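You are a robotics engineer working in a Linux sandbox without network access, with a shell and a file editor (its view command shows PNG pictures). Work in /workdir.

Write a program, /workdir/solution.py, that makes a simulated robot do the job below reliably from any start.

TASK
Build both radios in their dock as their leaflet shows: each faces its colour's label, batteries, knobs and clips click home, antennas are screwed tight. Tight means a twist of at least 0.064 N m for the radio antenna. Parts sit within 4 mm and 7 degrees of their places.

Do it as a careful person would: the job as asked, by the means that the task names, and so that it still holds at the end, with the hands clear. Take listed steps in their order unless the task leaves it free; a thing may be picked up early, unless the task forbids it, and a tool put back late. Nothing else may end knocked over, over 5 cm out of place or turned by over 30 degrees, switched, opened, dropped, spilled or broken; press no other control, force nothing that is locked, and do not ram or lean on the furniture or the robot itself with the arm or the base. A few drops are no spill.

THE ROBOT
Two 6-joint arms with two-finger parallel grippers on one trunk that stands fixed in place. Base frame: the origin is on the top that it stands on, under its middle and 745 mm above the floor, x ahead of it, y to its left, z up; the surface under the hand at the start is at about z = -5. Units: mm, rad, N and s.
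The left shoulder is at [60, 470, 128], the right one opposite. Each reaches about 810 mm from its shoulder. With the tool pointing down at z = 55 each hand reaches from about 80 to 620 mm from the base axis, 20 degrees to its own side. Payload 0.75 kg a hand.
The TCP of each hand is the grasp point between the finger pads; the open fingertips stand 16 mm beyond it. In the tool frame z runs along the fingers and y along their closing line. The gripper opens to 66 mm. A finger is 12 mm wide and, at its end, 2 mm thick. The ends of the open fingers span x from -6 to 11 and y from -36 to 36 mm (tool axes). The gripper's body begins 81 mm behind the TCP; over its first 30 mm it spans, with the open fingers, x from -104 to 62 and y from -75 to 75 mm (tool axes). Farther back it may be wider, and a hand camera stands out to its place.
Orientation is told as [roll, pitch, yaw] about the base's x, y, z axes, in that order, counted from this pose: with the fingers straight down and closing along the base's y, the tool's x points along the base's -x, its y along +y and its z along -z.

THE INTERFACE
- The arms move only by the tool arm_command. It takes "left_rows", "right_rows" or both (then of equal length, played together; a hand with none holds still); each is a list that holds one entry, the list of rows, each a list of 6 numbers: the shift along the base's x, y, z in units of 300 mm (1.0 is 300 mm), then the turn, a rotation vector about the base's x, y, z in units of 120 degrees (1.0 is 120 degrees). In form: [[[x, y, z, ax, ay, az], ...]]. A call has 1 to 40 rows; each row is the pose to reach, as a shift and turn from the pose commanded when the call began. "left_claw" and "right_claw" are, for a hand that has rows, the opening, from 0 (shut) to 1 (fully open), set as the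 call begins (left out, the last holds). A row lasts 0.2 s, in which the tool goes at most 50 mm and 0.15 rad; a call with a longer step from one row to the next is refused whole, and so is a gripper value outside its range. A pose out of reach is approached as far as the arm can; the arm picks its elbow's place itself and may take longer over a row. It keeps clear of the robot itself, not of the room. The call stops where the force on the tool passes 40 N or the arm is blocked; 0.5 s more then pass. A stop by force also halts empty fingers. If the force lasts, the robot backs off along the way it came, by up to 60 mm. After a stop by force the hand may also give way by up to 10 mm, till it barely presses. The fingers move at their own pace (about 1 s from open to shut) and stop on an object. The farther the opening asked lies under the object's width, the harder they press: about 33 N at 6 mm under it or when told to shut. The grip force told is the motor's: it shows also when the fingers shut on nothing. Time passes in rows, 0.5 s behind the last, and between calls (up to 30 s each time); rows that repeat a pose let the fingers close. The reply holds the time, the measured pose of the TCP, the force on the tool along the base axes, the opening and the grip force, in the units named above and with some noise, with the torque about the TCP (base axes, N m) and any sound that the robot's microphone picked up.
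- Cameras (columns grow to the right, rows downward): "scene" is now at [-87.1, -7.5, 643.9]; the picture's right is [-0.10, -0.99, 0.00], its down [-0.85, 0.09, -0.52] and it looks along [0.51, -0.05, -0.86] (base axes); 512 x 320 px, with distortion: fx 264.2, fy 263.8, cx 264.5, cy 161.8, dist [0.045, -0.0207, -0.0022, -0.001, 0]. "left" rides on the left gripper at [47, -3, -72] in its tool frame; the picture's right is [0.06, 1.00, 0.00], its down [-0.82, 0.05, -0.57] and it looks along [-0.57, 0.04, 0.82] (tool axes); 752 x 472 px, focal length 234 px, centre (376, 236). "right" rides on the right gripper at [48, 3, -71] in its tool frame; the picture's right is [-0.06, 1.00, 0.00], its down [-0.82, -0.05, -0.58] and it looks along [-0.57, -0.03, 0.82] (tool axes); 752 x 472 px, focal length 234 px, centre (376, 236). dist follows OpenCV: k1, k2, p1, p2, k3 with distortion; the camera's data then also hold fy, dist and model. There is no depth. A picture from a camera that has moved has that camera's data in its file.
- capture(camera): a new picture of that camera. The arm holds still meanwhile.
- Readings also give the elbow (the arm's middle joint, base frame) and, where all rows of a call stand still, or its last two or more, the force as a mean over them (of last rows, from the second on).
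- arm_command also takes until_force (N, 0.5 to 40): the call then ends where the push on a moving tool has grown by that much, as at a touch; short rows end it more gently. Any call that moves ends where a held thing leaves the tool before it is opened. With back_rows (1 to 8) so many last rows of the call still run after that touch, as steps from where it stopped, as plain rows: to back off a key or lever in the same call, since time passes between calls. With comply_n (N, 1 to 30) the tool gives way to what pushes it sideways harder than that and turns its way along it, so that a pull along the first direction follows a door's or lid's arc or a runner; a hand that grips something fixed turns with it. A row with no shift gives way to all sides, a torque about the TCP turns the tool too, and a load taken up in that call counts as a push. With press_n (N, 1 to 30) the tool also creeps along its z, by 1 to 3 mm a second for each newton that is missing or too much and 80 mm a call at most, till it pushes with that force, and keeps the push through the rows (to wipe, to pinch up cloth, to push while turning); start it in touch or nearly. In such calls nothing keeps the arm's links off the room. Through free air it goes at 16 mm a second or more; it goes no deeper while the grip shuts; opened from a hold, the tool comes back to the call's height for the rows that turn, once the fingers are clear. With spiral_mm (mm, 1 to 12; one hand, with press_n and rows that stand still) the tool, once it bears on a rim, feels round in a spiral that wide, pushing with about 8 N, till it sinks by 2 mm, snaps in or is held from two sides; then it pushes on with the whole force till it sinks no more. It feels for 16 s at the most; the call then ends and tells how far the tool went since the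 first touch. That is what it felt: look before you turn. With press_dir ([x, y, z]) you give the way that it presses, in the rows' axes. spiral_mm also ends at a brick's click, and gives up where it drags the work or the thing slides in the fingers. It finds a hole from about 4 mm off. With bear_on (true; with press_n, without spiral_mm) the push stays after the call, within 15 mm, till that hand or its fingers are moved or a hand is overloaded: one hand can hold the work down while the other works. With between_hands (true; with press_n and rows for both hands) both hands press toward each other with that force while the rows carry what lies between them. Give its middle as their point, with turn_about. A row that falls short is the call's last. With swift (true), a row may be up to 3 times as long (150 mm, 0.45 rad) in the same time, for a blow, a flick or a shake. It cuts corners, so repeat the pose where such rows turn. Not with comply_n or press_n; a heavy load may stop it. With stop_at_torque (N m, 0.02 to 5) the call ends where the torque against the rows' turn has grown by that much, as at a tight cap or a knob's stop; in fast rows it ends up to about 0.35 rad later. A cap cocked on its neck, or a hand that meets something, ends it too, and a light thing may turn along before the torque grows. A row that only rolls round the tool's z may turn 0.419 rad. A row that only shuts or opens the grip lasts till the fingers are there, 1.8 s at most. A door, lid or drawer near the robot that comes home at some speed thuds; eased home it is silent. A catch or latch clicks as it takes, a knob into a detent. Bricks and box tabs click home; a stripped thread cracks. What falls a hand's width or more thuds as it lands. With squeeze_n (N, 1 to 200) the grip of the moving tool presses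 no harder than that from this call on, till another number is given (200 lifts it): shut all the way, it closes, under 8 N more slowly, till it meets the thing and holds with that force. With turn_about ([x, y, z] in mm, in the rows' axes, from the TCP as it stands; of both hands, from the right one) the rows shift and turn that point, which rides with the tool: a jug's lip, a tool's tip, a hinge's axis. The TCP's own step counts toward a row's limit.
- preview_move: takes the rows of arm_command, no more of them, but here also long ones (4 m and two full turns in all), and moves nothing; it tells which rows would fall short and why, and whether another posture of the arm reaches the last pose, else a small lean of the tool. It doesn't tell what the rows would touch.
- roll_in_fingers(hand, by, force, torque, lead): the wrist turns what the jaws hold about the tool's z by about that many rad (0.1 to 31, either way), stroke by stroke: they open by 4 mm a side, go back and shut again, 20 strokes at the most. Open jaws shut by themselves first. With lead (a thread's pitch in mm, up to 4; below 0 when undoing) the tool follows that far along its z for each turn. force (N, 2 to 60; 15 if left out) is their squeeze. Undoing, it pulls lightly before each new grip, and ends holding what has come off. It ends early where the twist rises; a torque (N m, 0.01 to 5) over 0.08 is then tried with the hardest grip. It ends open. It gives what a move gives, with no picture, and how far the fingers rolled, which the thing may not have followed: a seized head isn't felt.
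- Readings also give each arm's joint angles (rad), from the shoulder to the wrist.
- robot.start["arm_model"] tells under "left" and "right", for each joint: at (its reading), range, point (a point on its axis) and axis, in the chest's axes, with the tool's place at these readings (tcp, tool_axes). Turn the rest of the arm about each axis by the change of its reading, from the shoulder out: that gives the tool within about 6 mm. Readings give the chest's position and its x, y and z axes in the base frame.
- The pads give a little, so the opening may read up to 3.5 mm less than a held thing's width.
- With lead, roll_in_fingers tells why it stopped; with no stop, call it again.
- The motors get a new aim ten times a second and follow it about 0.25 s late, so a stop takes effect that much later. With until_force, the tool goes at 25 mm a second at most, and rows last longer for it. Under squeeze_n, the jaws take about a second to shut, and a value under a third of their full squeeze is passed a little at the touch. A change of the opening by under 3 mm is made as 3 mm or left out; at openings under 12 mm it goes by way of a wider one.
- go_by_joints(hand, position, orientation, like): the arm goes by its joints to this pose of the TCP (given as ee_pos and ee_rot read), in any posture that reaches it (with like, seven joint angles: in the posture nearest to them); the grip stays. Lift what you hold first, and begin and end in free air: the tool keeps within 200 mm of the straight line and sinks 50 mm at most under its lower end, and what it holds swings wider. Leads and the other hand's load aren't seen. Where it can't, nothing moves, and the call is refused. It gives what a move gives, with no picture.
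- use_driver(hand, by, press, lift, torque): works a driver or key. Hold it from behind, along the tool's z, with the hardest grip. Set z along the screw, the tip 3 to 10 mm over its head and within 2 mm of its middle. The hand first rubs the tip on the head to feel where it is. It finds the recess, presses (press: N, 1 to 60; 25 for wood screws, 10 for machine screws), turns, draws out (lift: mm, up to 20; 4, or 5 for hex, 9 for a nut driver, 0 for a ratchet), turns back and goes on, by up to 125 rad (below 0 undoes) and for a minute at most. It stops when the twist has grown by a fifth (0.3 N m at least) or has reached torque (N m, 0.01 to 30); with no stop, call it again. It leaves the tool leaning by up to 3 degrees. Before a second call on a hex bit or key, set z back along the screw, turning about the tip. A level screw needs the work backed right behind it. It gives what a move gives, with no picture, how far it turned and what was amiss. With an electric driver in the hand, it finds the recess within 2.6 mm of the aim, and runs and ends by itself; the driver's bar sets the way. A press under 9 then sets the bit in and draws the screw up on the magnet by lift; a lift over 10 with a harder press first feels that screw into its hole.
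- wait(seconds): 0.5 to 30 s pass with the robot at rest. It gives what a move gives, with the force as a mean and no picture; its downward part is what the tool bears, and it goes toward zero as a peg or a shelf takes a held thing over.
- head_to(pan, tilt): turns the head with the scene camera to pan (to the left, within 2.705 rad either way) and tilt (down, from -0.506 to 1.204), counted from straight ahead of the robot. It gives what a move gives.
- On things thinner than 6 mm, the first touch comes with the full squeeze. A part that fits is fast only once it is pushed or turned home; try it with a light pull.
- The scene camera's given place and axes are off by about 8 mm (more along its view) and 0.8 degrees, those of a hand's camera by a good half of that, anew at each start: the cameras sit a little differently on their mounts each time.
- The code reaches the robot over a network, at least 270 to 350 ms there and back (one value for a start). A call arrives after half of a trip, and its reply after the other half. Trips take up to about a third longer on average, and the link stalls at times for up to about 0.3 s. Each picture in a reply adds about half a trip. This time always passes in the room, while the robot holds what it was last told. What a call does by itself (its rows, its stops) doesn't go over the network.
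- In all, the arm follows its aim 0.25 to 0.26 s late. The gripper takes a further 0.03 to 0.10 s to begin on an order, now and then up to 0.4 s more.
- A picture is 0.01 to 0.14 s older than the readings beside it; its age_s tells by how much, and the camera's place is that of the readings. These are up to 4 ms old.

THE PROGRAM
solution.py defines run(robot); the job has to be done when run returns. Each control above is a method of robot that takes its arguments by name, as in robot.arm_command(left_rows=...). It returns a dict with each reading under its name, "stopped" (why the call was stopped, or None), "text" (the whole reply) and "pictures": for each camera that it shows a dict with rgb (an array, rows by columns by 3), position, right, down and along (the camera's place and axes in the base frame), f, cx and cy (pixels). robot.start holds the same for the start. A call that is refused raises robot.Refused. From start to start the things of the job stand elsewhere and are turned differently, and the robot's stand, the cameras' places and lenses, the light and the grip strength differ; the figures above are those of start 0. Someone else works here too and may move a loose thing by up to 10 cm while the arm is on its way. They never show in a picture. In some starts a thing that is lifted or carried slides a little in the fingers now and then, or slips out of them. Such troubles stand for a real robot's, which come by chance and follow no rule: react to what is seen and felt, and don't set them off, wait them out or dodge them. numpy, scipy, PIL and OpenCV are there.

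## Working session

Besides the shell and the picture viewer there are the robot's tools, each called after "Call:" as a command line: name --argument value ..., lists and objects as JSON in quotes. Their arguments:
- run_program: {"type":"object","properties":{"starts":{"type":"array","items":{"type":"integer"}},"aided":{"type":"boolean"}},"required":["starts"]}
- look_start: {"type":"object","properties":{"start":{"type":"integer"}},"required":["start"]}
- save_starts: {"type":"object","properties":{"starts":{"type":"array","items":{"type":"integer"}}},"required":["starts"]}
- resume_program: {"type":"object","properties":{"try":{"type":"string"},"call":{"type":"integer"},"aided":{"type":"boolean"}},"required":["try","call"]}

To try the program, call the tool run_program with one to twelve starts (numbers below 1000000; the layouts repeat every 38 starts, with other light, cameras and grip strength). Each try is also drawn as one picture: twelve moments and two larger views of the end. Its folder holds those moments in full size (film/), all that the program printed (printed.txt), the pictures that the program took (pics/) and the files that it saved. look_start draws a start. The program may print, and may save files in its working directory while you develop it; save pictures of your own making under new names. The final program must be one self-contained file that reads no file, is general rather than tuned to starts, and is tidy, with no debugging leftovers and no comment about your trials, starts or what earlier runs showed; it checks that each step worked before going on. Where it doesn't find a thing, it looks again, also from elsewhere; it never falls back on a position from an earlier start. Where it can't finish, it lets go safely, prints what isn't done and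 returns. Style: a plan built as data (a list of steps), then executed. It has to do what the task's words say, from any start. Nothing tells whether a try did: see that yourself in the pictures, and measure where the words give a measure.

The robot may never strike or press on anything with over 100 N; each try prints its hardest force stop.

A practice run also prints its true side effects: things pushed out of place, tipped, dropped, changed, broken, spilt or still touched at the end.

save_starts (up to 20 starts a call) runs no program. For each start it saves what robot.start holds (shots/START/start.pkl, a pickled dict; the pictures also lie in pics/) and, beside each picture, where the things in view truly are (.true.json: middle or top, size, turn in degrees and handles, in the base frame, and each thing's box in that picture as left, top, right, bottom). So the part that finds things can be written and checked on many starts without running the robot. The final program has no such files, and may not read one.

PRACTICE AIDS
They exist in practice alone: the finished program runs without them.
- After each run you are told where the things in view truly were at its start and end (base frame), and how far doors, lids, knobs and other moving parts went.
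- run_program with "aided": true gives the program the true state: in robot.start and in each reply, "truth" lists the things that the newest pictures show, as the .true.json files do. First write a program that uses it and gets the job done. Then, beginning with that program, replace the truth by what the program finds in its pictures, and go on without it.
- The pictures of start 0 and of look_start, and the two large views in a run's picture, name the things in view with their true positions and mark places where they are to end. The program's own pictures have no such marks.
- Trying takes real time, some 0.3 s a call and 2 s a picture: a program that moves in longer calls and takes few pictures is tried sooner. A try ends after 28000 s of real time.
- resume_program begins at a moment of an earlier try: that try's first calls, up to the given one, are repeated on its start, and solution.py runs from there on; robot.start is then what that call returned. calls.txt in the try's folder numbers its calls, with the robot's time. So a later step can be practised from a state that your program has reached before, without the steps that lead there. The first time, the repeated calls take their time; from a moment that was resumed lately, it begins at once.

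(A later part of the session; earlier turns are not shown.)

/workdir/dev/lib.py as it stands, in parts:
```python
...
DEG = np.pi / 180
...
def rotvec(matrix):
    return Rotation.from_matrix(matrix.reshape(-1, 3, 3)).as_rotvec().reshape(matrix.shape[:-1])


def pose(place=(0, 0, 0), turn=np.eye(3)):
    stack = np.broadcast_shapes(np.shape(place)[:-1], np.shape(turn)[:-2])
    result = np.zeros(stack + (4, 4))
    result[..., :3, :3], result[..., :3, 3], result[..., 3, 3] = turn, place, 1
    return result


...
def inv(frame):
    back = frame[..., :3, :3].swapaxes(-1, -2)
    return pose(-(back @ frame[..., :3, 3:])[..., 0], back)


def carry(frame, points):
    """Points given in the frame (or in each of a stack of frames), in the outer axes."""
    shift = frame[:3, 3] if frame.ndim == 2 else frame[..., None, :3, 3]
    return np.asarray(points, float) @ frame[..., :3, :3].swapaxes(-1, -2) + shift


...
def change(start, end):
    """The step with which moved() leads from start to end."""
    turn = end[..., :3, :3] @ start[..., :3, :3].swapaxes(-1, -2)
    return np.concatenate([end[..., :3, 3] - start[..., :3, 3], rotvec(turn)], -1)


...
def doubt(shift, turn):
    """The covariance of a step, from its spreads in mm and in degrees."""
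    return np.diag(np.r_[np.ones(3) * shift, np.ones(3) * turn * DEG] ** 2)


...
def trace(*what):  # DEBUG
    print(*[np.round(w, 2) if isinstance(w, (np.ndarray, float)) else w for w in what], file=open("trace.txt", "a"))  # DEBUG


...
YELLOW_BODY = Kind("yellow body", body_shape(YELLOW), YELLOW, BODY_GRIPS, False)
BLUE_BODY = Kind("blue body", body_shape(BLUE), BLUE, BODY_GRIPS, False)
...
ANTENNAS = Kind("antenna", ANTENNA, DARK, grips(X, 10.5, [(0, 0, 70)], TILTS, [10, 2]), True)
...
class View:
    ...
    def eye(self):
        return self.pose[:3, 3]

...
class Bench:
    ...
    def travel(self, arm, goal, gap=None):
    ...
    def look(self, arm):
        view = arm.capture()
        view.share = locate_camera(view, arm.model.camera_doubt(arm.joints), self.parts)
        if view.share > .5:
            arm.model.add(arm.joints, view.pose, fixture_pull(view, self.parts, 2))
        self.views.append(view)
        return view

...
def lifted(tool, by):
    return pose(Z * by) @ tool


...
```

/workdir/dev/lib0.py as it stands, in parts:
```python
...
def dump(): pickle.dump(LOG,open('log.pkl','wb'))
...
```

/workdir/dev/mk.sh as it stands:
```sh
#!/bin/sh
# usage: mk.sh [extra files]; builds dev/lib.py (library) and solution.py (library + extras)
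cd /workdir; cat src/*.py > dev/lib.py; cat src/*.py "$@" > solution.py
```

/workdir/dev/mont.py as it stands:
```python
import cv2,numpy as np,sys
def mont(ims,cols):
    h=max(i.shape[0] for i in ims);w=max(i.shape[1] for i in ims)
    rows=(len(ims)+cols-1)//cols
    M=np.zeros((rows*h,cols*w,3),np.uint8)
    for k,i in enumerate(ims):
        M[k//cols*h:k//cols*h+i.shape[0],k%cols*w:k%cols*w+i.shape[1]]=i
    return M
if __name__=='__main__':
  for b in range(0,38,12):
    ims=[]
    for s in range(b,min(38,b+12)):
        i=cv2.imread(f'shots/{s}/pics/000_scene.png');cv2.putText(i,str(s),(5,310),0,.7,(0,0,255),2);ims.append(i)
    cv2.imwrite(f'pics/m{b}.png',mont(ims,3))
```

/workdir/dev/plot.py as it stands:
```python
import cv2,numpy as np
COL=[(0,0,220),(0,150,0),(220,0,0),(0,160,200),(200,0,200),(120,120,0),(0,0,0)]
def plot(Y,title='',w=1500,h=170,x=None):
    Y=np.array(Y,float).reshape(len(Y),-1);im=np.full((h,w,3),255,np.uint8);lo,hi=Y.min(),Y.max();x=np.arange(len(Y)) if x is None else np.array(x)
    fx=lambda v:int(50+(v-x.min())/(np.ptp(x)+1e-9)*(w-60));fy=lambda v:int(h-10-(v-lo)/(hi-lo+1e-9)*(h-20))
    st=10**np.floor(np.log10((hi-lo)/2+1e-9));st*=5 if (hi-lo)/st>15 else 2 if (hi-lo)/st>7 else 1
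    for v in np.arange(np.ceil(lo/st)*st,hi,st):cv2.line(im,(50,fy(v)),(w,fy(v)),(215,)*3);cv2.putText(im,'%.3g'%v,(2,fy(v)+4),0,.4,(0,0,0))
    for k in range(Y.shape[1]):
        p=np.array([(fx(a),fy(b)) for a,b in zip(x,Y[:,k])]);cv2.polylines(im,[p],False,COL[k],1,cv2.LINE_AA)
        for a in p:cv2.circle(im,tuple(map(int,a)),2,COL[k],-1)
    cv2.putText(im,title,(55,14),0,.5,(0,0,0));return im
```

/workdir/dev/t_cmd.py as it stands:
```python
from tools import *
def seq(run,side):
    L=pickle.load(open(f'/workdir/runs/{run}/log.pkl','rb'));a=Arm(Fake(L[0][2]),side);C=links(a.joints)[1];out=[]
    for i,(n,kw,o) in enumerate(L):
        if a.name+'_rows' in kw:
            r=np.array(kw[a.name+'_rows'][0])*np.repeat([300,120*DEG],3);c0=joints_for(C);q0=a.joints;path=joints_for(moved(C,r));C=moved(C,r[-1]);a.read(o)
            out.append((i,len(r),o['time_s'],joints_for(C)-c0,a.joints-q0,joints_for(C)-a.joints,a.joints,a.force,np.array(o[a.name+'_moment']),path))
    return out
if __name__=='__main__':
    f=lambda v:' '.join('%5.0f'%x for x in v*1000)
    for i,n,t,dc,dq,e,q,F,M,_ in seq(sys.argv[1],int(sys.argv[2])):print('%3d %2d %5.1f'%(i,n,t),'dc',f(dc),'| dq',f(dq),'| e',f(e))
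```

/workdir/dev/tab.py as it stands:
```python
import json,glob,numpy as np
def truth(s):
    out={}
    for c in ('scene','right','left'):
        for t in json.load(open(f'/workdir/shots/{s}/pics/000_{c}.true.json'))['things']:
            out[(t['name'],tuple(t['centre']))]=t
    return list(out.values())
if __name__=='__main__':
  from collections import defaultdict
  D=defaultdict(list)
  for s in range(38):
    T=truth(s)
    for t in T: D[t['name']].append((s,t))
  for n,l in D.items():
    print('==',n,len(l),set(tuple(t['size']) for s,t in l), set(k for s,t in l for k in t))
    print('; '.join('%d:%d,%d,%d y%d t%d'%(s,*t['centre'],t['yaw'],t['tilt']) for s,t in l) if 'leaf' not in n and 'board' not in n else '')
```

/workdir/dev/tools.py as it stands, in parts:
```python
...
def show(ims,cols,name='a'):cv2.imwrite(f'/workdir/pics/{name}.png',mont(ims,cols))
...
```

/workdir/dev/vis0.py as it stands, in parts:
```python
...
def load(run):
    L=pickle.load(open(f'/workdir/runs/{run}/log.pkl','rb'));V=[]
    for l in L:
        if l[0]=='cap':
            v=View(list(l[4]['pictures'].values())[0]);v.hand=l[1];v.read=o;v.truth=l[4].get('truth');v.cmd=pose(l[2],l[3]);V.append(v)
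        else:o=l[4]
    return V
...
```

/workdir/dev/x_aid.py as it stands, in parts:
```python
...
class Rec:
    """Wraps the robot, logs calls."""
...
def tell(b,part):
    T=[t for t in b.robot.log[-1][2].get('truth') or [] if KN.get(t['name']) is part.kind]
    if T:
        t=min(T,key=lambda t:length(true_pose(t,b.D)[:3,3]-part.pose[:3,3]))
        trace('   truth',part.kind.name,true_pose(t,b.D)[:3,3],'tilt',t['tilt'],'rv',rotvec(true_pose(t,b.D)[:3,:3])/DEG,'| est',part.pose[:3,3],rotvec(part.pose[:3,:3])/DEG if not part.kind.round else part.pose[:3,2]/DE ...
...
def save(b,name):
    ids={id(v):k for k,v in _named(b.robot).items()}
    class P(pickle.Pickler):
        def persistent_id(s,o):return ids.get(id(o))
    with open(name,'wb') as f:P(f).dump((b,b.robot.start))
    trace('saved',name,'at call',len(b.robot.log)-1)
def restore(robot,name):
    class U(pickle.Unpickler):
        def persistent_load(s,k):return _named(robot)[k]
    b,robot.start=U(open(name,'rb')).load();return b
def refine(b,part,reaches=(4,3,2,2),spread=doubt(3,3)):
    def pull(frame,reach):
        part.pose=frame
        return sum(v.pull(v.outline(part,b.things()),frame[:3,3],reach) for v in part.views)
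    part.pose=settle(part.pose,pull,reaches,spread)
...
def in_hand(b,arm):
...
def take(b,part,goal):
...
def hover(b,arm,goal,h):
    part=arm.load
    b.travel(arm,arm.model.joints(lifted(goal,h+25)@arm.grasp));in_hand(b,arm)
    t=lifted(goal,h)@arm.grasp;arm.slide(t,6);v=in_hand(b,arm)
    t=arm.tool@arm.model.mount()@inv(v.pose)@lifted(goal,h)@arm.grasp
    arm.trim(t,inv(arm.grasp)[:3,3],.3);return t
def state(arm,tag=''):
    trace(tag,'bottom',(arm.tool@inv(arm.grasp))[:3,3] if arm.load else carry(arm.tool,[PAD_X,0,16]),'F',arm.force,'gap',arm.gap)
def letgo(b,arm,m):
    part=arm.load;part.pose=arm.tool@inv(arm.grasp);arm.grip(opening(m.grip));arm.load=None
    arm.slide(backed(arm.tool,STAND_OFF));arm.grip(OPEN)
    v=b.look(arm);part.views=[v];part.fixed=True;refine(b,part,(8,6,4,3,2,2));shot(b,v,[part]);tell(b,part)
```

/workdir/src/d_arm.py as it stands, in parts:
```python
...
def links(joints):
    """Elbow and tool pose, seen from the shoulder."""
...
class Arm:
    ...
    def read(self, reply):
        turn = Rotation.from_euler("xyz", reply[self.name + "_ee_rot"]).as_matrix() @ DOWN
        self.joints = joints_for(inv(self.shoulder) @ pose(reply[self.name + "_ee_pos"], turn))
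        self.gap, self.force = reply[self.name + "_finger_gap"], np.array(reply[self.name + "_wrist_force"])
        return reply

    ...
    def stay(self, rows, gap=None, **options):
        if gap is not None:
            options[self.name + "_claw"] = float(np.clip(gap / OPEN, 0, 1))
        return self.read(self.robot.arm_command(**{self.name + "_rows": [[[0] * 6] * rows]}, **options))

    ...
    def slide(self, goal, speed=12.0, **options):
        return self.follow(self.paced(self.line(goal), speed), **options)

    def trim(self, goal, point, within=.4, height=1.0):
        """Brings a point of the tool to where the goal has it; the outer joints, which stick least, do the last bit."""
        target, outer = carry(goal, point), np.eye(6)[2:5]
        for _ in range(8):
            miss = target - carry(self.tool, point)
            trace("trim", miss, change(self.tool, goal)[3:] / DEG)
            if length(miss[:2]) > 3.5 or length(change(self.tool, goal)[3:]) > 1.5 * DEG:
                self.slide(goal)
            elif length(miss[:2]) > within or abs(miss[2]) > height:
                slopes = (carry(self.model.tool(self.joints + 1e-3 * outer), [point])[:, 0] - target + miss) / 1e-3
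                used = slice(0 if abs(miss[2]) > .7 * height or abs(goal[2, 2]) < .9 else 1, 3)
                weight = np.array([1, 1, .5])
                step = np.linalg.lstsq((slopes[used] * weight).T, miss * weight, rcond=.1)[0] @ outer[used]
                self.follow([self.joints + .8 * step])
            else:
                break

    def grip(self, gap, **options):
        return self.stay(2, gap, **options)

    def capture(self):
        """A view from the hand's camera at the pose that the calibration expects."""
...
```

```bash
cd /workdir; cat runs/016_start5/trace.txt | cut -c1-250
```

```text
== take yellow body left 2.89 56
   truth yellow body [-217.93  118.64   -0.5 ] tilt 0 rv [ 0.    0.   78.91] | est [-218.41  118.33   -0.07] [-0.06  0.18 79.13]
trim [-1.39 -2.36 -3.39] [-0.66  0.08  0.  ]
trim [0.35 0.47 1.37] [-0.01 -0.15 -0.04]
trim [0.45 0.6  1.38] [ 0.1  -0.19 -0.05]
trim [0.69 1.44 1.66] [ 0.23 -0.34 -0.04]
trim [ 0.11  0.73 -0.13] [-0.02 -0.15 -0.06]
trim [-0.38 -0.34 -0.46] [-0.35  0.06  0.24]
trim [ 0.44  1.22 -0.33] [ 0.08 -0.11  0.24]
trim [-0.52 -0.05 -0.36] [-0.35  0.07  0.25]
trim [-0.51 -0.15 -0.36] [-0.35  0.07  0.25]
trim [0.25 0.76 0.53] [-0.16 -0.1   0.26]
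trim [0.24 0.85 0.53] [-0.16 -0.1   0.26]
trim [0.74 0.04 0.22] [-0.34 -0.34  0.25]
trim [ 0.08 -0.86  0.22] [-0.59 -0.16  0.25]
gap 55.4 29.5
in hand [ 1.39  0.03 -1.43  1.01 -0.01 -0.37] support 1.0 122 gap 55.4 cam [-0.04  0.06  0.17 -0.02 -0.06 -0.08] 0.98
   truth yellow body [-222.82  117.65   52.54] tilt 2 rv [ 1.66  1.39 79.9 ] | est [-222.29  115.83   54.24] [-0.92  1.87 79.6 ]
in hand [ 1.43 -0.02 -1.35  0.97 -0.01 -0.43] support 1.0 122 gap 55.4 cam [ 0.04 -0.22  0.06 -0.07  0.    0.02] 0.97
   truth yellow body [-50.32  -0.04  79.51] tilt 1 rv [ 1.   -0.   -0.09] | est [-49.82  -1.49  80.64] [-1.01 -0.48  0.17]
in hand [ 1.41  0.07 -1.34  1.03 -0.04 -0.44] support 1.0 122 gap 55.4 cam [ 0.2  -0.26 -0.01 -0.04  0.01 -0.05] 0.99
   truth yellow body [-47.34  -0.71  46.5 ] tilt 0 rv [ 0.    0.   -0.09] | est [-46.17  -0.58  46.98] [-0.31 -0.35 -0.15]
trim [-3.83  0.57  1.02] [0.31 0.35 0.15]
trim [-0.85  0.37  3.12] [ 0.26 -0.22  0.13]
trim [2.58 0.18 3.08] [ 0.15 -0.84  0.2 ]
trim [3.15 1.37 1.76] [ 0.36 -1.02  0.06]
trim [ 1.01  0.37 -0.58] [ 0.17 -0.61  0.14]
trim [ 1.01  0.37 -0.58] [ 0.17 -0.61  0.14]
trim [-0.32  0.73 -1.59] [ 0.11 -0.54  0.13]
trim [-2.07 -0.62 -1.63] [-0.08 -0.12  0.08]
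 bottom [-48.68   1.63  48.83] F [ 2.  -4.4 -0.7] gap 55.4
press bottom [-48.74   1.13  27.56] F [ 1.6 -2.5  1.6] gap 55.4
in hand [ 1.42  0.06 -1.31  1.01 -0.08 -0.61] support 0.88 122 gap 55.4 cam [ 0.03 -0.11 -0.07 -0.02  0.06 -0.05] 0.93
   truth yellow body [-49.44   1.07  26.51] tilt 1 rv [ 1.   -0.   -0.09] | est [-48.94   0.84  27.45] [0.5  0.07 0.12]
   truth yellow body [-50.56   0.92  19.5 ] tilt 0 rv [ 0.    0.   -0.09] | est [-49.49   0.99  25.71] [-0.43  0.2  -1.79]
== take blue body right 2.75 56
   truth blue body [190.29  91.55  -0.5 ] tilt 0 rv [  0.     0.   139.91] | est [189.88  91.86   0.31] [  0.25   0.22 139.91]
trim [ 2.29 -0.05 -0.29] [ 0.21 -0.27  0.17]
trim [0.28 0.01 0.  ] [0.25 0.23 0.1 ]
trim [-1.18  0.42  0.9 ] [0.1  0.5  0.11]
trim [-0.82  0.15  0.79] [0.02 0.41 0.11]
trim [-0.82  0.15  0.79] [0.02 0.41 0.11]
trim [-0.63  0.28  0.59] [0.03 0.34 0.  ]
trim [1.46 0.45 0.51] [ 0.11 -0.19  0.24]
trim [ 1.1  -0.03  0.59] [-0.07 -0.04  0.18]
trim [ 1.1  -0.03  0.59] [-0.07 -0.04  0.18]
trim [-0.92  0.09  0.58] [-0.19  0.59  0.11]
gap 55.4 30.0
in hand [ 0.82 -0.29 -2.46 -0.52  0.08 -0.2 ] support 0.98 125 gap 55.4 cam [-0.11  0.12  0.01  0.03  0.03 -0.05] 0.65
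   truth blue body [189.75  89.77  56.51] tilt 1 rv [  0.45   1.22 139.9 ] | est [190.02  89.82  59.28] [  0.22   0.52 140.05]
in hand [ 0.84 -0.26 -2.33 -0.67  0.14 -0.19] support 0.98 125 gap 55.4 cam [-0.06 -0.07  0.1  -0.01  0.05 -0.03] 0.75
   truth blue body [51.15  2.18 71.51] tilt 1 rv [ 1.   -0.   -0.09] | est [52.12  0.92 73.52] [-0.12 -1.78  0.15]
in hand [ 0.87 -0.26 -2.38 -0.67  0.1  -0.11] support 0.98 125 gap 55.4 cam [-0.18 -0.04  0.13  0.    0.05 -0.05] 0.8
   truth blue body [50.4   0.08 38.51] tilt 1 rv [ 1.   -0.   -0.09] | est [51.24 -1.15 40.72] [-0.53 -0.94 -0.12]
trim [-1.25  1.15  7.27] [0.53 0.94 0.12]
trim [-3.05  1.4   4.47] [ 0.53  1.35 -0.04]
trim [-1.23  0.03  0.4 ] [ 0.3   1.06 -0.02]
trim [-0.    0.04  0.11] [ 0.3   0.89 -0.02]
 bottom [50.38 -0.01 47.76] F [-0.6  0.  -1.1] gap 55.4
press bottom [48.98  1.02 31.88] F [ 0.2 -0.6  0.9] gap 55.4
in hand [ 0.98 -0.23 -2.54 -0.63 -0.08  0.01] support 0.96 126 gap 55.4 cam [-0.06 -0.04  0.01  0.    0.02  0.03] 0.75
   truth blue body [49.17  0.91 30.5 ] tilt 0 rv [ 0.    0.   -0.09] | est [48.85  0.77 32.03] [-0.19 -0.24 -0.45]
   truth blue body [49.17  0.91 19.5 ] tilt 0 rv [ 0.    0.   -0.09] | est [49.29  0.79 31.83] [-0.06 -0.55  0.43]
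saved state.pkl at call 112
== take red knob right 5.75 14.2
   truth red knob [-25.04  89.63  -0.  ] tilt 0 rv [ 0.    0.   35.91] | est [-24.77  90.31  -0.84] [-0.77 -0.65 57.29]
trim [-2.53 -0.69  5.55] [0.63 0.42 0.15]
trim [-2.12  0.33  5.67] [0.98 0.22 0.15]
trim [ 0.53 -0.93 -3.86] [ 0.63 -0.38  0.2 ]
trim [-0.2   0.56  2.17] [ 0.98 -0.12  0.17]
trim [ 1.16 -0.11 -3.44] [ 0.88 -0.52  0.2 ]
trim [ 0.7  -0.59 -3.56] [ 0.73 -0.44  0.2 ]
trim [ 0.46 -0.51 -2.85] [ 0.79 -0.34  0.2 ]
trim [-0.63  0.08  0.36] [ 0.83 -0.03  0.18]
trim [-2.54  1.57  4.64] [ 0.64  0.41 -0.  ]
trim [-1.3   0.43  2.11] [ 0.21  0.13 -0.  ]
trim [ 2.52 -1.3  -6.32] [-0.18 -0.63 -0.08]
trim [ 1.93 -0.95 -5.11] [-0.12 -0.53 -0.09]
trim [-0.57  0.32  3.11] [ 0.2   0.01 -0.06]
trim [ 0.17 -0.01 -0.9 ] [ 0.08 -0.19 -0.1 ]
gap 13.1 30.1
in hand [ 1.07 -0.14  0.47  0.18  0.66 -0.  ] support 1.0 12 gap 13.1 cam [ 0.1  -0.01  0.25  0.02  0.01 -0.03] 0.73
   truth red knob [-26.04  89.51  54.  ] tilt 0 rv [ 0.    0.   35.91] | est [-26.26  88.86  55.57] [-0.47 -0.09 57.29]
in hand [ 1.09 -0.16  0.53  0.3   0.27 -0.  ] support 0.92 12 gap 13.1 cam [ 0.27  0.06 -0.17  0.01 -0.03 -0.03] 0.74
   truth red knob [ 68.38  -7.7  179.  ] tilt 1 rv [ 1.   -0.08 -9.09] | est [ 67.16  -9.01 180.15] [-1.23 -0.13 57.28]
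in hand [ 1.16 -0.17  0.47  0.28  0.91 -0.  ] support 0.92 12 gap 13.1 cam [ 0.13  0.   -0.33 -0.02  0.01 -0.  ] 0.73
   truth red knob [ 67.37  -7.96 152.  ] tilt 0 rv [ 0.    0.   -9.09] | est [ 66.71  -9.01 153.92] [-0.01  0.07 57.3 ]
trim [0.88 1.06 1.11] [ 0.01 -0.55  0.14]
trim [-0.49  0.52  0.01] [-0.2  -0.19  0.03]
trim [-0.49  0.52  0.01] [-0.2  -0.19  0.03]
trim [ 0.01  0.07 -0.  ] [-0.22 -0.31  0.03]
 bottom [ 67.47  -7.99 155.37] F [ 0.   0.5 -0.9] gap 13.1
saved state2.pkl at call 138
press 2 bottom [ 65.77  -7.12 149.43] F [2.2 4.7 2.2] gap 13.1
press 5 bottom [ 66.06  -7.28 139.12] F [-0.1 -0.2  8.3] gap 13.1
press 10 bottom [ 65.76  -7.2  139.15] F [ 1.2  1.  12.3] gap 13.1
press 15 bottom [ 65.36  -7.08 139.08] F [ 0.5  0.3 16.9] gap 13.1
press 20 bottom [ 64.72  -6.85 138.87] F [-1.2 -2.  22.2] gap 13.1
in hand [ 0.77 -0.06  0.52  0.11 -0.78  0.  ] support 1.0 10 gap 13.1 cam [ 0.15  0.02 -0.31 -0.01  0.01 -0.03] 0.74
   truth red knob [ 66.15  -5.95 138.  ] tilt 1 rv [ 1.   -0.07 -8.09] | est [ 65.55  -6.54 138.46] [ 0.85 -1.98 57.26]
   truth red knob [ 68.36  -7.84 131.  ] tilt 0 rv [  0.     0.   -13.09] | est [ 64.92  -8.66 137.62] [ 0.62 -2.06 57.26]
```

```bash
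cd /workdir/dev && python -c "
from t_cmd import *
from plot import plot
ims=[]
for side in(1,-1):
    S=seq('016_start5',side)[11:]
    dq=np.array([s[4] for s in S])*1000;e=np.array([s[5] for s in S])*1000
    # joint torque from force reading
    T=[]
    for s in S:
        q=s[6];J=change(links(q)[1],links(q+1e-4*np.eye(6))[1])/1e-4;T.append(J@np.r_[s[7]/1000,s[8]])
    T=np.array(T)
    f=lambda v:' '.join('%4.0f'%x for x in v)
    for s,t in list(zip(S,T))[(22 if side>0 else 0):(44 if side>0 else 26)]:print('%3d %2d'%s[:2],'dc',f(s[3]*1000),'| dq',f(s[4]*1000),'| e',f(s[5]*1000),'| T',' '.join('%5.2f'%x for x in t))
    print(S[23][6])
"
```

```text
106 10 dc    0    0    0    0    0    0 | dq   -0   -0   54   -1  -66    7 | e    8  -23  -43  -13   37    4 | T -0.32 -0.10  0.17 -0.09  0.41  0.12
108  2 dc    0    0    0    0    0    0 | dq    1    1    1   -1   -9   -6 | e    7  -24  -44  -12   46   10 | T  0.13 -1.01 -1.54  0.03 -0.61 -0.03
109  7 dc   -1   -4 -165   -1  170   -1 | dq    1   -9 -134   -3  161    2 | e    6  -19  -75  -10   54    6 | T  0.38  1.14  1.35  0.10  0.43 -0.03
110  2 dc    0    0    0    0    0    0 | dq   -1    1   -1    5    0   -1 | e    7  -19  -74  -16   54    7 | T -0.45  1.02  0.48 -0.31 -0.15  0.00
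112 30 dc -1064 -820  590  -36  254 1939 | dq -1056 -859  597  -51  239 1945 | e   -1   19  -81   -1   69    0 | T  0.03 -0.10 -1.43  0.06 -0.91  0.00
113 21 dc  925 1486 -1373   60 -107 1595 | dq  933 1463 -1281   39 -146 1593 | e   -9   42 -173   21  109    2 | T  0.68  1.68  2.62  0.15  2.42  0.01
115  4 dc    5  -90  189   -9 -123    4 | dq   -0  -28  117   -2  -88    5 | e   -4  -19 -101   13   75    1 | T -0.47 -1.16 -3.15 -0.07 -3.11  0.01
116  2 dc   -1   15  -32   10   18   -1 | dq   -1   -1    3    7   -2   -1 | e   -4   -3 -136   16   95    1 | T  0.24 -0.01 -1.03  0.06 -1.33 -0.00
117  2 dc   -1    6  -30    3   15    0 | dq    0    3  -38   -0   23    1 | e   -5   -0 -128   20   87   -1 | T  0.76  1.71  1.48  0.19  0.71  0.02
118  2 dc    0   -5   34    2  -14    1 | dq    1    0   19    3  -13   -0 | e   -6   -5 -113   19   86    1 | T -0.15 -1.26 -2.48 -0.09 -2.26  0.01
119  2 dc    1    2  -10   -4    6   -0 | dq   -1    1  -20    2   12    0 | e   -4   -3 -103   13   80    0 | T -0.20 -0.35 -0.57 -0.04 -0.48  0.04
120  2 dc   -1   -3   15   -2   -8   -0 | dq   -0   -1    2   -3   -1   -0 | e   -5   -5  -90   15   72    0 | T  0.15  0.12  0.32  0.09  0.34 -0.02
121  2 dc   -0   -4   14    2   -8   -0 | dq   -0    1   -0    0    1   -0 | e   -5  -10  -76   17   63    0 | T -0.11 -0.18  0.36 -0.12  0.54 -0.00
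122  2 dc   -0   -1   12    1   -7   -0 | dq    1   -2   14   -2   -7    0 | e   -6   -9  -78   20   64   -0 | T  0.29  1.78  2.52 -0.01  1.98 -0.00
123  7 dc    7   -6  133  -17 -121   -1 | dq    3    3  109   -7 -106   -0 | e   -2  -18  -54   10   49   -1 | T  0.34 -2.23 -1.93  0.21 -0.84  0.01
124  2 dc   -2   -5  -31   -1   14   -2 | dq    1   -2   -5   -4   -1    1 | e   -4  -21  -79   13   64   -4 | T  0.70 -0.19 -1.35  0.24 -1.38 -0.01
125  2 dc    1   -0   -9    1    3    2 | dq    0    2  -32    0   15   -1 | e   -3  -23  -56   14   52   -2 | T -0.27 -1.38 -2.01 -0.06 -1.47 -0.05
126  2 dc    0   -1   22   -1  -10   -1 | dq    0   -1    6    0   -3   -0 | e   -3  -23  -40   12   44   -3 | T  0.33 -0.36  0.45  0.17  0.71 -0.02
127  2 dc    0   -3   16   -0   -8   -0 | dq   -0    2   24    1  -15    0 | e   -3  -27  -48   12   51   -3 | T -0.46 -0.58 -1.50 -0.06 -1.33  0.03
128  2 dc   -0    4  -20    0    9    0 | dq    0   -3   -8   -0    7   -1 | e   -3  -20  -60   13   53   -2 | T  0.50  0.94  1.59  0.16  1.25  0.04
129  2 dc    0    0    0    0    0    0 | dq    0    1  -10   -4    9    1 | e   -3  -22  -50   17   45   -3 | T  0.47  0.87  2.27  0.17  2.10  0.02
130  7 dc   -0   72 -318    2  255    5 | dq    2    6 -191    0  185    0 | e   -5   44 -177   19  115    1 | T -0.40  1.61  2.46 -0.19  2.24  0.04
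[ 1.08  0.4   1.31  0.04  1.43 -1.93]
 45 20 dc -603  862 -520  -76 -342 1346 | dq -589  861 -509  -89 -313 1353 | e  -11   -6    2   16  -23   -5 | T  0.61  0.49  2.14  0.36  1.61 -0.00
 47  4 dc   -0    3   56  -11  -65  -11 | dq   -4    2   37   -7  -65   -9 | e   -7   -6   21   12  -24   -8 | T -0.22 -1.67 -1.44 -0.10 -0.18  0.03
 48  2 dc   -2  -10    9    2    3   -1 | dq    1   -1   17   -2   -5    1 | e  -10  -15   13   16  -16  -10 | T  0.18 -0.54 -1.42  0.06 -0.75  0.02
 49  2 dc    1   -1   -4   -2    2    1 | dq    0    1   -1   -0    2    0 | e   -9  -17   11   15  -17   -9 | T  0.14 -0.22 -0.09  0.11 -0.08  0.00
 50  2 dc    0    1   -4   -1    2    0 | dq   -1   -0    2    1    2   -1 | e   -8  -15    5   13  -17   -8 | T -0.26  0.56  1.30  0.02  0.66  0.02
 51  2 dc   -1   -0   -4    2   -6   -1 | dq   -0   -2   -3   -1   -0   -0 | e   -9  -14    4   16  -23   -8 | T  0.40  0.74  0.93  0.26  0.45  0.03
 52  7 dc    1   30   75   -4  -90    2 | dq   -0   18   72   -1  -97    6 | e   -7   -2    8   12  -16  -13 | T -0.25 -0.94 -0.95 -0.12 -0.17 -0.03
 53  2 dc   -1  -10   -4    4    8    2 | dq    0   -0    1   -1    7    1 | e   -9  -12    3   17  -16  -11 | T  0.05  0.36  1.20  0.09  0.64 -0.02
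 54  2 dc    0   -0    1    1   -5    0 | dq   -1   -0    1    1   -8   -1 | e   -8  -11    3   17  -13  -10 | T -0.09 -0.63 -1.35 -0.11 -0.62 -0.02
 55  2 dc   -1   -0    1    2    4   -1 | dq    0    0   -0    0    0    0 | e   -9  -12    4   19   -9  -11 | T -0.37 -0.15 -0.32 -0.24 -0.23 -0.00
 56  2 dc    0    0   -0    1    1    0 | dq    0   -0    3    1    1    0 | e   -9  -12    1   19   -9  -11 | T -0.13 -0.22 -0.36 -0.14 -0.25 -0.01
 57  2 dc    0   -0    3    1   -9   -0 | dq   -0   -0    0   -0   -0   -0 | e   -9  -12    3   20  -18  -11 | T -0.34  0.29  0.30 -0.20  0.10  0.00
 58  2 dc   -0   -0    0    1   -3   -0 | dq   -1    1   -2    5    1   -2 | e   -8  -13    6   15  -22   -9 | T -0.26 -0.03  0.10 -0.17  0.21 -0.00
 59  2 dc   -1    1   -2   -2   -2   -2 | dq    0   -0    0   -1   -5    0 | e   -9  -12    4   14  -18  -11 | T  0.46 -0.04 -0.08  0.18  0.03  0.01
 60  2 dc    0   -0    0   -2    5    0 | dq    0   -0   -0   -3   -1    2 | e   -9  -12    4   15  -13  -13 | T -0.10 -0.60 -1.50 -0.02 -0.78  0.03
 61  2 dc    0    0    0    0    0    0 | dq   -1    0   -0   -0   -0   -3 | e   -8  -12    4   15  -13  -10 | T -0.20 -0.22 -0.19 -0.14 -0.16  0.02
 62  7 dc    4  -39 -161   -4  194    5 | dq    5  -17 -151   -1  190   -3 | e   -8  -34   -6   11   -8   -2 | T  0.72  2.30  1.21  0.36 -0.34  0.01
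 64 16 dc -421   15  -72  -28   34  971 | dq -422    6 -102  -24   66  966 | e   -7  -26   24    8  -40    3 | T  0.07  1.25  2.30  0.17  1.28 -0.02
 66  8 dc  -10   16  104   19 -110  -11 | dq   -9    9   98   11 -114   -3 | e   -7  -19   29   15  -37   -5 | T  0.15 -1.33 -1.04 -0.11 -0.06 -0.01
 68  3 dc    2  -22   11    8    3   -3 | dq   -0    1    6    7    1   -1 | e   -5  -41   34   17  -35   -7 | T -0.00  0.05 -1.56 -0.15 -1.42  0.00
 69  2 dc   -1   10  -16    2   14    2 | dq   -1   -1    2    8    7    0 | e   -5  -30   16   11  -28   -5 | T  0.06  0.86  0.16  0.00 -0.44  0.01
 70  2 dc   -1   -1   -8   -4    3    0 | dq   -1    1   -6   -1   10   -3 | e   -5  -32   14    8  -34   -1 | T  0.10  1.41  0.84  0.12  0.07 -0.02
 71  2 dc   -1    1   -4   -2   -4   -2 | dq    0   -1   -6   -1   -1    2 | e   -6  -30   16    8  -37   -5 | T  0.28  1.98  1.85  0.24  0.58 -0.01
 72  2 dc    0   -1    2   -1   -3    2 | dq    0    0    0    0    0    0 | e   -6  -31   18    7  -40   -3 | T -0.17  1.54  1.47  0.04  0.48  0.01
 73  2 dc   -0    0    0   -1   -3   -0 | dq   -2    1   -5    0    2   -3 | e   -4  -32   23    6  -45   -1 | T -0.41  1.43  1.62 -0.03  0.71  0.03
 74  2 dc   -2    1    4    5   -5   -2 | dq    1   -1    1   -2   -8    0 | e   -6  -30   26   13  -42   -3 | T -0.30  0.79 -0.48 -0.21 -0.73  0.01
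[-1.04  0.42  1.22 -0.09  1.51  2.28]
```

```bash
cd /workdir/dev && ls ../runs/016_start5/*.jpg | xargs -n1 basename | tr '\n' ' '; python -c "
from tools import *
F=sorted(glob.glob('../runs/016_start5/v*.jpg'))
show([cv2.imread(f)[100:640,380:1130] for f in (F[3],F[-4],F[-2],F[-1])],2)
"; grep -i -E "sound|click|heard" ../runs/016_start5/calls.txt | head -3; tail -4 ../runs/016_start5/calls.txt | cut -c1-200
```

```text
v0046.jpg v0063.jpg v0065.jpg v0067.jpg v0077.jpg v0081.jpg v0084.jpg v0098.jpg v0100.jpg v0102.jpg v0107.jpg v0111.jpg v0114.jpg v0131.jpg v0133.jpg v0135.jpg v0144.jpg v0148.jpg 145 313.5 s arm_command
146 315.7 s arm_command
147 317.6 s arm_command
148 317.9 s capture
```

View /workdir/pics/a.png

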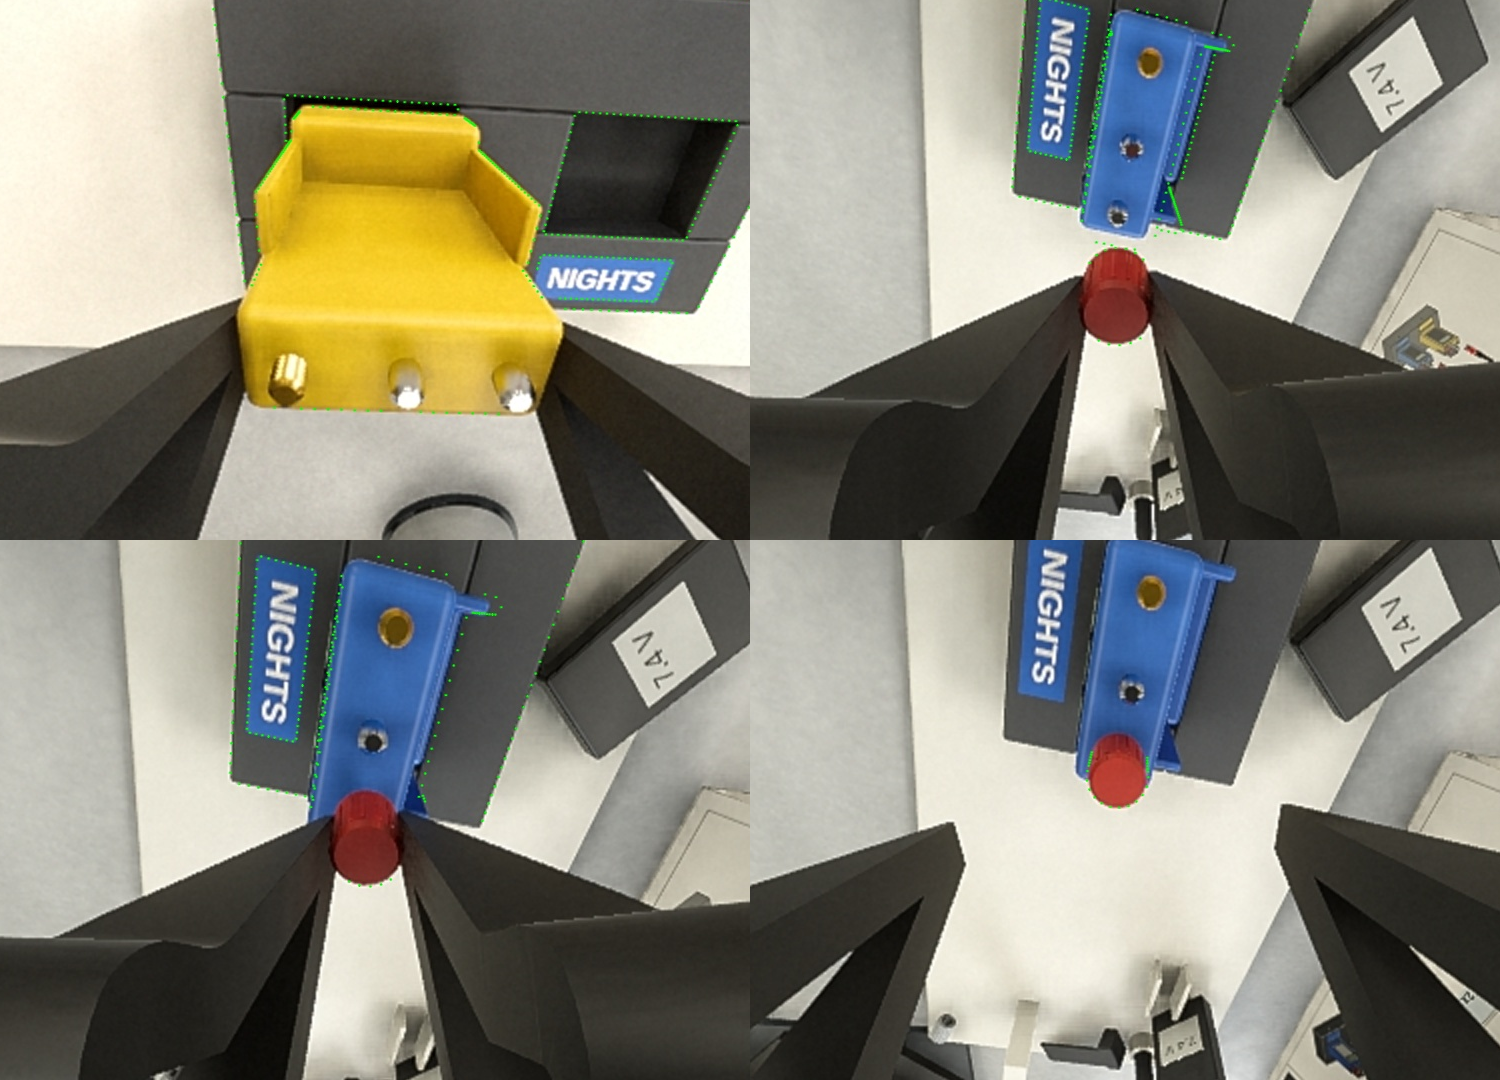

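```bash
cd /workdir && python - <<'E'
p='src/d_arm.py';s=open(p).read()
s=s.replace("within=.4, height=1.0","within=.7, height=1.5").replace("for _ in range(8):\n            miss","for _ in range(6):\n            miss").replace('''            trace("trim", miss, change(self.tool, goal)[3:] / DEG)\n''','').replace('''            else:
                break

    def grip''','''            else:
                break
        trace("trim", _, target - carry(self.tool, point), change(self.tool, goal)[3:] / DEG)  # DEBUG

    def grip''')
open(p,'w').write(s)
p='dev/x_aid.py';s=open(p).read()
s=s.replace("arm.trim(t,inv(arm.grasp)[:3,3],.3)","arm.trim(t,inv(arm.grasp)[:3,3],.5)")
open(p,'w').write(s)
E
cat > dev/x1.py <<'E'
def run(robot):
    robot=Rec(robot)
    try:
        b=restore(robot,'/workdir/runs/016_start5/state2.pkl');arm=b.arms[1];m=b.m
        for p in b.parts:
            if p.fixed:p.pose=pose((50*np.sign(p.pose[0,3]),0,20));p.views=b.views[-3:] if p.pose[0,3]>0 else p.views;refine(b,p,spread=doubt((1,1,.05),(.1,.1,1.5)));trace(p.pose[:3,3],rotvec(p.pose[:3,:3])/DEG)
        body=[p for p in b.parts if p.kind is BLUE_BODY][0]
        goal=arm.load.pose.copy();goal[:3,3]=carry(body.pose,(19.3,-9,110))
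        t=lifted(goal,12)@arm.grasp;arm.slide(t);arm.trim(t,inv(arm.grasp)[:3,3],.5);state(arm);in_hand(b,arm)
        for d in(4,8,12,16):
            arm.slide(lifted(t,-d));state(arm,d)
        in_hand(b,arm)
        for n in(5,10,15,20,25):
            o=arm.stay(6,press_n=n);state(arm,'press %d'%n)
        in_hand(b,arm);letgo(b,arm,m)
        part=[p for p in b.parts if p.kind is ANTENNAS and p.pose[0,3]<0][0]
        b.travel(arm,arm.rest)
        body=[p for p in b.parts if p.kind is YELLOW_BODY][0]
        arm,goal,m=take(b,part,body.pose@pose((-19.3,-9,110)));b.m=m
        b.t=t=hover(b,arm,goal,8+5);state(arm)
        save(b,'state2.pkl')
        for d in(4,8,12,16):
            arm.slide(lifted(t,-d));state(arm,d)
        in_hand(b,arm)
        for k in range(3):
            o=arm.read(robot.roll_in_fingers(hand=arm.name,by=12,lead=1,torque=.1));state(arm,'roll');b.look(arm);tell(b,part)
        letgo(b,arm,m)
    finally:
        pickle.dump(robot.log,open('log.pkl','wb'))
E
sh dev/mk.sh dev/x_aid.py dev/x1.py
```

```text
(no output)
```

Call:
resume_program --try "016_start5" --call 138 --aided true

```text
start 5: the program ran to its end; ended at 533 s after 58 calls; force stops 0; side effects: none; picture: runs/017_start5/film.png
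truly, at the start (base frame, mm): yellow radio body middle [437.0, 197.0, 62.0], turned -18.0 degrees; blue radio body middle [361.0, -205.0, 62.0], turned 43.0 degrees; battery pack middle [400.0, -39.0, 11.0], turned -42.0 degrees; grey channel knob middle [431.0, 271.0, 10.0], turned 45.0 degrees; red volume knob middle [190.0, 152.0, 0.0], turned -94.0 degrees; belt clip middle [416.0, 80.0, 7.0], turned 33.0 degrees; radio antenna middle [404.0, 329.0, 46.0], turned -97.0 degrees; battery pack middle [347.0, -315.0, 42.0], turned 40.0 degrees; grey channel knob middle [156.0, -344.0, 10.0], turned -26.0 degrees; red volume knob middle [385.0, 9.0, 12.0], turned -61.0 degrees; belt clip middle [270.0, -362.0, 7.0], turned 111.0 degrees; radio antenna middle [321.0, -356.0, 46.0], turned -97.0 degrees; radio leaflet middle [549.0, -313.0, 126.0], turned -93.0 degrees; sauce pump leaflet middle [632.0, 180.0, 126.0], turned -97.0 degrees
truly, at the end (base frame, mm): yellow radio body middle [299.0, 45.0, 82.0], turned -99.0 degrees; blue radio body middle [288.0, -54.0, 82.0], turned -98.0 degrees; battery pack middle [400.0, -39.0, 11.0], turned -42.0 degrees; grey channel knob middle [431.0, 271.0, 10.0], turned 45.0 degrees; red volume knob middle [190.0, 152.0, 0.0], turned -94.0 degrees; belt clip middle [416.0, 80.0, 7.0], turned 33.0 degrees; radio antenna middle [293.0, 65.0, 177.0], turned 44.0 degrees; battery pack middle [347.0, -315.0, 42.0], turned 40.0 degrees; grey channel knob middle [156.0, -344.0, 10.0], turned -26.0 degrees; red volume knob middle [276.0, -72.0, 142.0], turned -106.0 degrees; belt clip middle [270.0, -362.0, 7.0], turned 111.0 degrees; radio antenna middle [321.0, -356.0, 46.0], turned -97.0 degrees; twin radio dock middle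 [293.0, -5.0, 24.0], turned -97.0 degrees; white parts board middle [303.0, -6.0, 29.0], turned -97.0 degrees; radio leaflet middle [549.0, -313.0, 126.0], turned -93.0 degrees; sauce pump leaflet middle [632.0, 180.0, 126.0], turned -97.0 degrees
```

```bash
cd /workdir; cat runs/017*/trace.txt | cut -c1-450
```

```text
[-49.88   1.14  20.  ] [-0.01 -0.01 -0.15]
[49.52  0.44 20.  ] [ 0.06 -0.01  0.09]
trim 3 [-0.45 -0.12  1.14] [0.23 0.2  0.11]
 bottom [ 69.26  -8.54 140.85] F [ 0.6  1.1 -0.1] gap 13.1
in hand [ 1.2  -0.21  0.49  0.28  0.75 -0.  ] support 1.0 12 gap 13.1 cam [ 0.06 -0.   -0.37 -0.01  0.02 -0.01] 0.74
   truth red knob [ 70.35  -7.6  139.  ] tilt 0 rv [ 0.    0.   -9.09] | est [ 69.3   -8.61 140.39] [-0.33  0.28 57.29]
4 bottom [ 67.68  -8.1  138.24] F [4.7 7.6 1.6] gap 13.1
8 bottom [ 68.8   -9.13 132.63] F [3.5 6.3 1.2] gap 13.1
12 bottom [ 67.74  -8.71 132.46] F [1.7 2.4 7.9] gap 13.1
16 bottom [ 67.46  -8.65 132.31] F [ 0.4  1.8 13.2] gap 13.1
in hand [ 1.13 -0.16  0.45  0.24  0.94 -0.  ] support 0.92 12 gap 13.1 cam [ 0.11  0.11 -0.35  0.01  0.02 -0.03] 0.72
   truth red knob [ 68.38  -7.7  131.  ] tilt 1 rv [ 1.   -0.08 -9.09] | est [ 67.6   -8.48 131.96] [ 0.8  -0.2  57.29]
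press 5 bottom [ 68.08  -8.65 132.4 ] F [1.2 2.  6.6] gap 13.1
press 10 bottom [ 67.64  -8.34 132.35] F [-1.2 -0.6 10.3] gap 13.1
press 15 bottom [ 67.39  -8.34 132.2 ] F [-1.4  0.2 17.1] gap 13.1
  [14 arm_command] heard: snap
press 20 bottom [ 67.44  -8.52 130.98] F [-0.9 -1.8 22.4] gap 13.1
press 25 bottom [ 66.57  -8.48 129.75] F [-2.2 -2.6 25.9] gap 13.1
in hand [ 0.21 -0.1   0.06  0.11  0.13 -0.  ] support 0.9 10 gap 13.1 cam [ 0.2   0.03 -0.29 -0.01  0.01 -0.03] 0.74
   truth red knob [ 68.36  -7.84 130.  ] tilt 0 rv [ 0.    0.   -8.09] | est [ 67.84  -8.14 129.8 ] [ 1.67 -1.04 57.26]
   truth red knob [ 68.48  -8.84 130.  ] tilt 0 rv [ 0.    0.   -9.09] | est [ 68.14  -9.51 130.57] [-0.02 -0.14 57.3 ]
== take antenna left 2.97 10.5
   truth antenna [-345.01   70.     -0.  ] tilt 0 rv [ 0.    0.   -0.09] | est [-346.1    70.17   -0.16] [ 0.54  0.03 57.29]
trim 0 [ 0.16 -0.67  0.59] [-0.08 -0.37  0.31]
trim 5 [0.26 0.36 0.94] [ 0.21 -0.57  0.5 ]
gap 9.2 30.0
in hand [ 0.82  0.01 -0.95 -0.97  0.02 -0.39] support 0.97 64 gap 9.2 cam [ 0.17 -0.04  0.08 -0.01 -0.05 -0.01] 1.0
   truth antenna [-346.     69.88   58.  ] tilt 0 rv [ 0.    0.   -0.09] | est [-346.05   70.61   58.92] [ 0.07 -0.29 57.3 ]
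in hand [ 0.74 -0.01 -0.94 -0.83 -0.25 -0.37] support 0.94 64 gap 9.2 cam [-0.13 -0.09  0.03 -0.05  0.06  0.01] 0.77
   truth antenna [-68.58  -8.32 169.  ] tilt 0 rv [  0.     0.   -30.09] | est [-68.09  -7.7  167.92] [-0.07  0.73 57.29]
in hand [ 0.72 -0.01 -0.93 -0.75 -0.25 -0.39] support 0.95 64 gap 9.2 cam [-0.09 -0.16 -0.19 -0.03  0.06  0.04] 0.78
   truth antenna [-69.2   -7.8  142.01] tilt 1 rv [  0.98  -0.26 -30.09] | est [-69.77  -7.58 140.87] [ 0.26  0.09 57.3 ]
trim 5 [-0.65  0.16 -1.45] [0.25 0.16 0.09]
 bottom [-68.35  -7.72 144.65] F [ 1.7 -2.2  0.3] gap 9.2
saved state2.pkl at call 43
4 bottom [-67.7   -5.41 140.2 ] F [ 5.5 -8.3  3.2] gap 9.2
8 bottom [-70.    -8.45 134.26] F [ 5.9 -9.5  3.1] gap 9.2
12 bottom [-69.45  -7.81 131.79] F [ 2.6 -4.1  4.2] gap 9.2
16 bottom [-68.68  -6.44 131.71] F [ 3.1 -5.4 12.1] gap 9.2
in hand [ 0.78  0.04 -0.98  0.06 -0.95  0.42] support 0.94 63 gap 9.2 cam [ 0.02 -0.11 -0.11 -0.02  0.04  0.06] 0.77
   truth antenna [-69.69  -7.45 133.  ] tilt 0 rv [  0.     0.   -30.09] | est [-69.38  -7.56 131.66] [ 0.11  0.54 57.29]
  [49 roll_in_fingers] fingers rolled: 5.271 | strokes: 5
roll bottom [-70.18  -5.15 135.5 ] F [-0.4  0.7 -0.1] gap 57.0
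   truth antenna [-69.57  -8.44 132.  ] tilt 0 rv [ 0.    0.   27.91] | est [-69.38  -7.56 131.66] [ 0.11  0.54 57.29]
  [51 roll_in_fingers] stopped: the force on the tool changed by as much as was asked; the commanded pose is now the measured one | fingers rolled: 4.346 | strokes: 5
roll bottom [-69.4  -11.14 159.52] F [-1.6  1.1 -4.2] gap 66.0
   truth antenna [-69.57  -8.44 131.  ] tilt 0 rv [  0.     0.   140.91] | est [-69.38  -7.56 131.66] [ 0.11  0.54 57.29]
  [53 roll_in_fingers] fingers rolled: 0.0 | strokes: 0 | stopped: the jaws are shut, and hold nothing
roll bottom [-70.18 -11.32 161.06] F [ 0.1  0.3 -2.4] gap 0.0
   truth antenna [-69.57  -8.44 131.  ] tilt 0 rv [  0.     0.   140.91] | est [-69.38  -7.56 131.66] [ 0.11  0.54 57.29]
   truth antenna [-69.57  -8.44 131.  ] tilt 0 rv [  0.     0.   140.91] | est [-69.86 -10.12 159.77] [ 0.58 -0.05 57.29]
```

```bash
cd /workdir/dev && python -c "
from tools import *
L=pickle.load(open('../runs/017_start5/log.pkl','rb'))
for i in(14,47,49,51):print(i,{k:v for k,v in L[i][2].items() if not k.startswith(('right','chest','head','text','truth'))})
F=sorted(glob.glob('../runs/017_start5/v*.jpg'))
show([cv2.imread(f)[100:800,380:1130] for f in (F[-3],F[-2])]+[cv2.resize(L[i][2]['pictures']['left']['rgb'][...,::-1],None,fx=2,fy=2)[100:640,380:1130] for i in (50,52)],2)
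"
```

```text
14 {'stopped': None, 'time_s': 319.9, 'left_ee_pos': [266.2, 466.3, 303.5], 'left_ee_rot': [0.01, -0.004, -0.002], 'left_wrist_force': [3.8, -0.7, 3.6], 'left_mean force': [3.52, -0.42, 3.12], 'left_moment': [0.01, -0.09, 0.0], 'left_finger_gap': 66.0, 'left_finger_force': 0.1, 'left_joint angles': [0.03, -0.471, 0.0, 1.77, -0.012, 1.841, 0.023], 'left_elbow': [-23.1, 472.1, 422.1], 'heard': 'snap', 'pictures': {}}
47 {'stopped': None, 'time_s': 374.6, 'left_ee_pos': [287.1, 69.3, 212.5], 'left_ee_rot': [0.023, -0.07, -3.07], 'left_wrist_force': [3.1, -5.4, 12.1], 'left_moment': [0.3, 0.06, 0.01], 'left_finger_gap': 9.2, 'left_finger_force': 29.9, 'left_joint angles': [1.025, 0.368, 0.0, 1.119, 0.072, 1.667, -2.039], 'left_elbow': [145.0, 330.0, 385.9], "left joints allow a turn about the tool's z of": [0.873, -5.061], 'pictures': {}}
49 {'stopped': None, 'time_s': 434.9, 'left_ee_pos': [290.2, 70.0, 216.3], 'left_ee_rot': [0.039, -0.065, 2.717], 'left_wrist_force': [-0.4, 0.7, -0.1], 'left_mean force': [-0.58, 1.34, -0.47], 'left_moment': [0.1, 0.16, -0.03], 'left_finger_gap': 57.0, 'left_finger_force': 0.0, 'left_joint angles': [1.019, 0.391, 0.0, 1.072, 0.068, 1.71, -2.538], 'left_elbow': [149.0, 326.0, 383.0], 'fingers rolled': 5.271, 'strokes': 5, 'pictures': {}}
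51 {'stopped': 'the force on the tool changed by as much as was asked; the commanded pose is now the measured one', 'time_s': 521.0, 'left_ee_pos': [291.0, 67.4, 240.4], 'left_ee_rot': [-0.059, 0.064, -0.669], 'left_wrist_force': [-1.6, 1.1, -4.2], 'left_moment': [-0.16, -0.04, 0.01], 'left_finger_gap': 66.0, 'left_finger_force': 0.0, 'left_joint angles': [1.016, 0.431, 0.0, 0.929, 0.08, 1.824, 0.368], 'left_elbow': [154.2, 318.0, 376.1], 'fingers rolled': 4.346, 'strokes': 5, 'pictures': {}}
```

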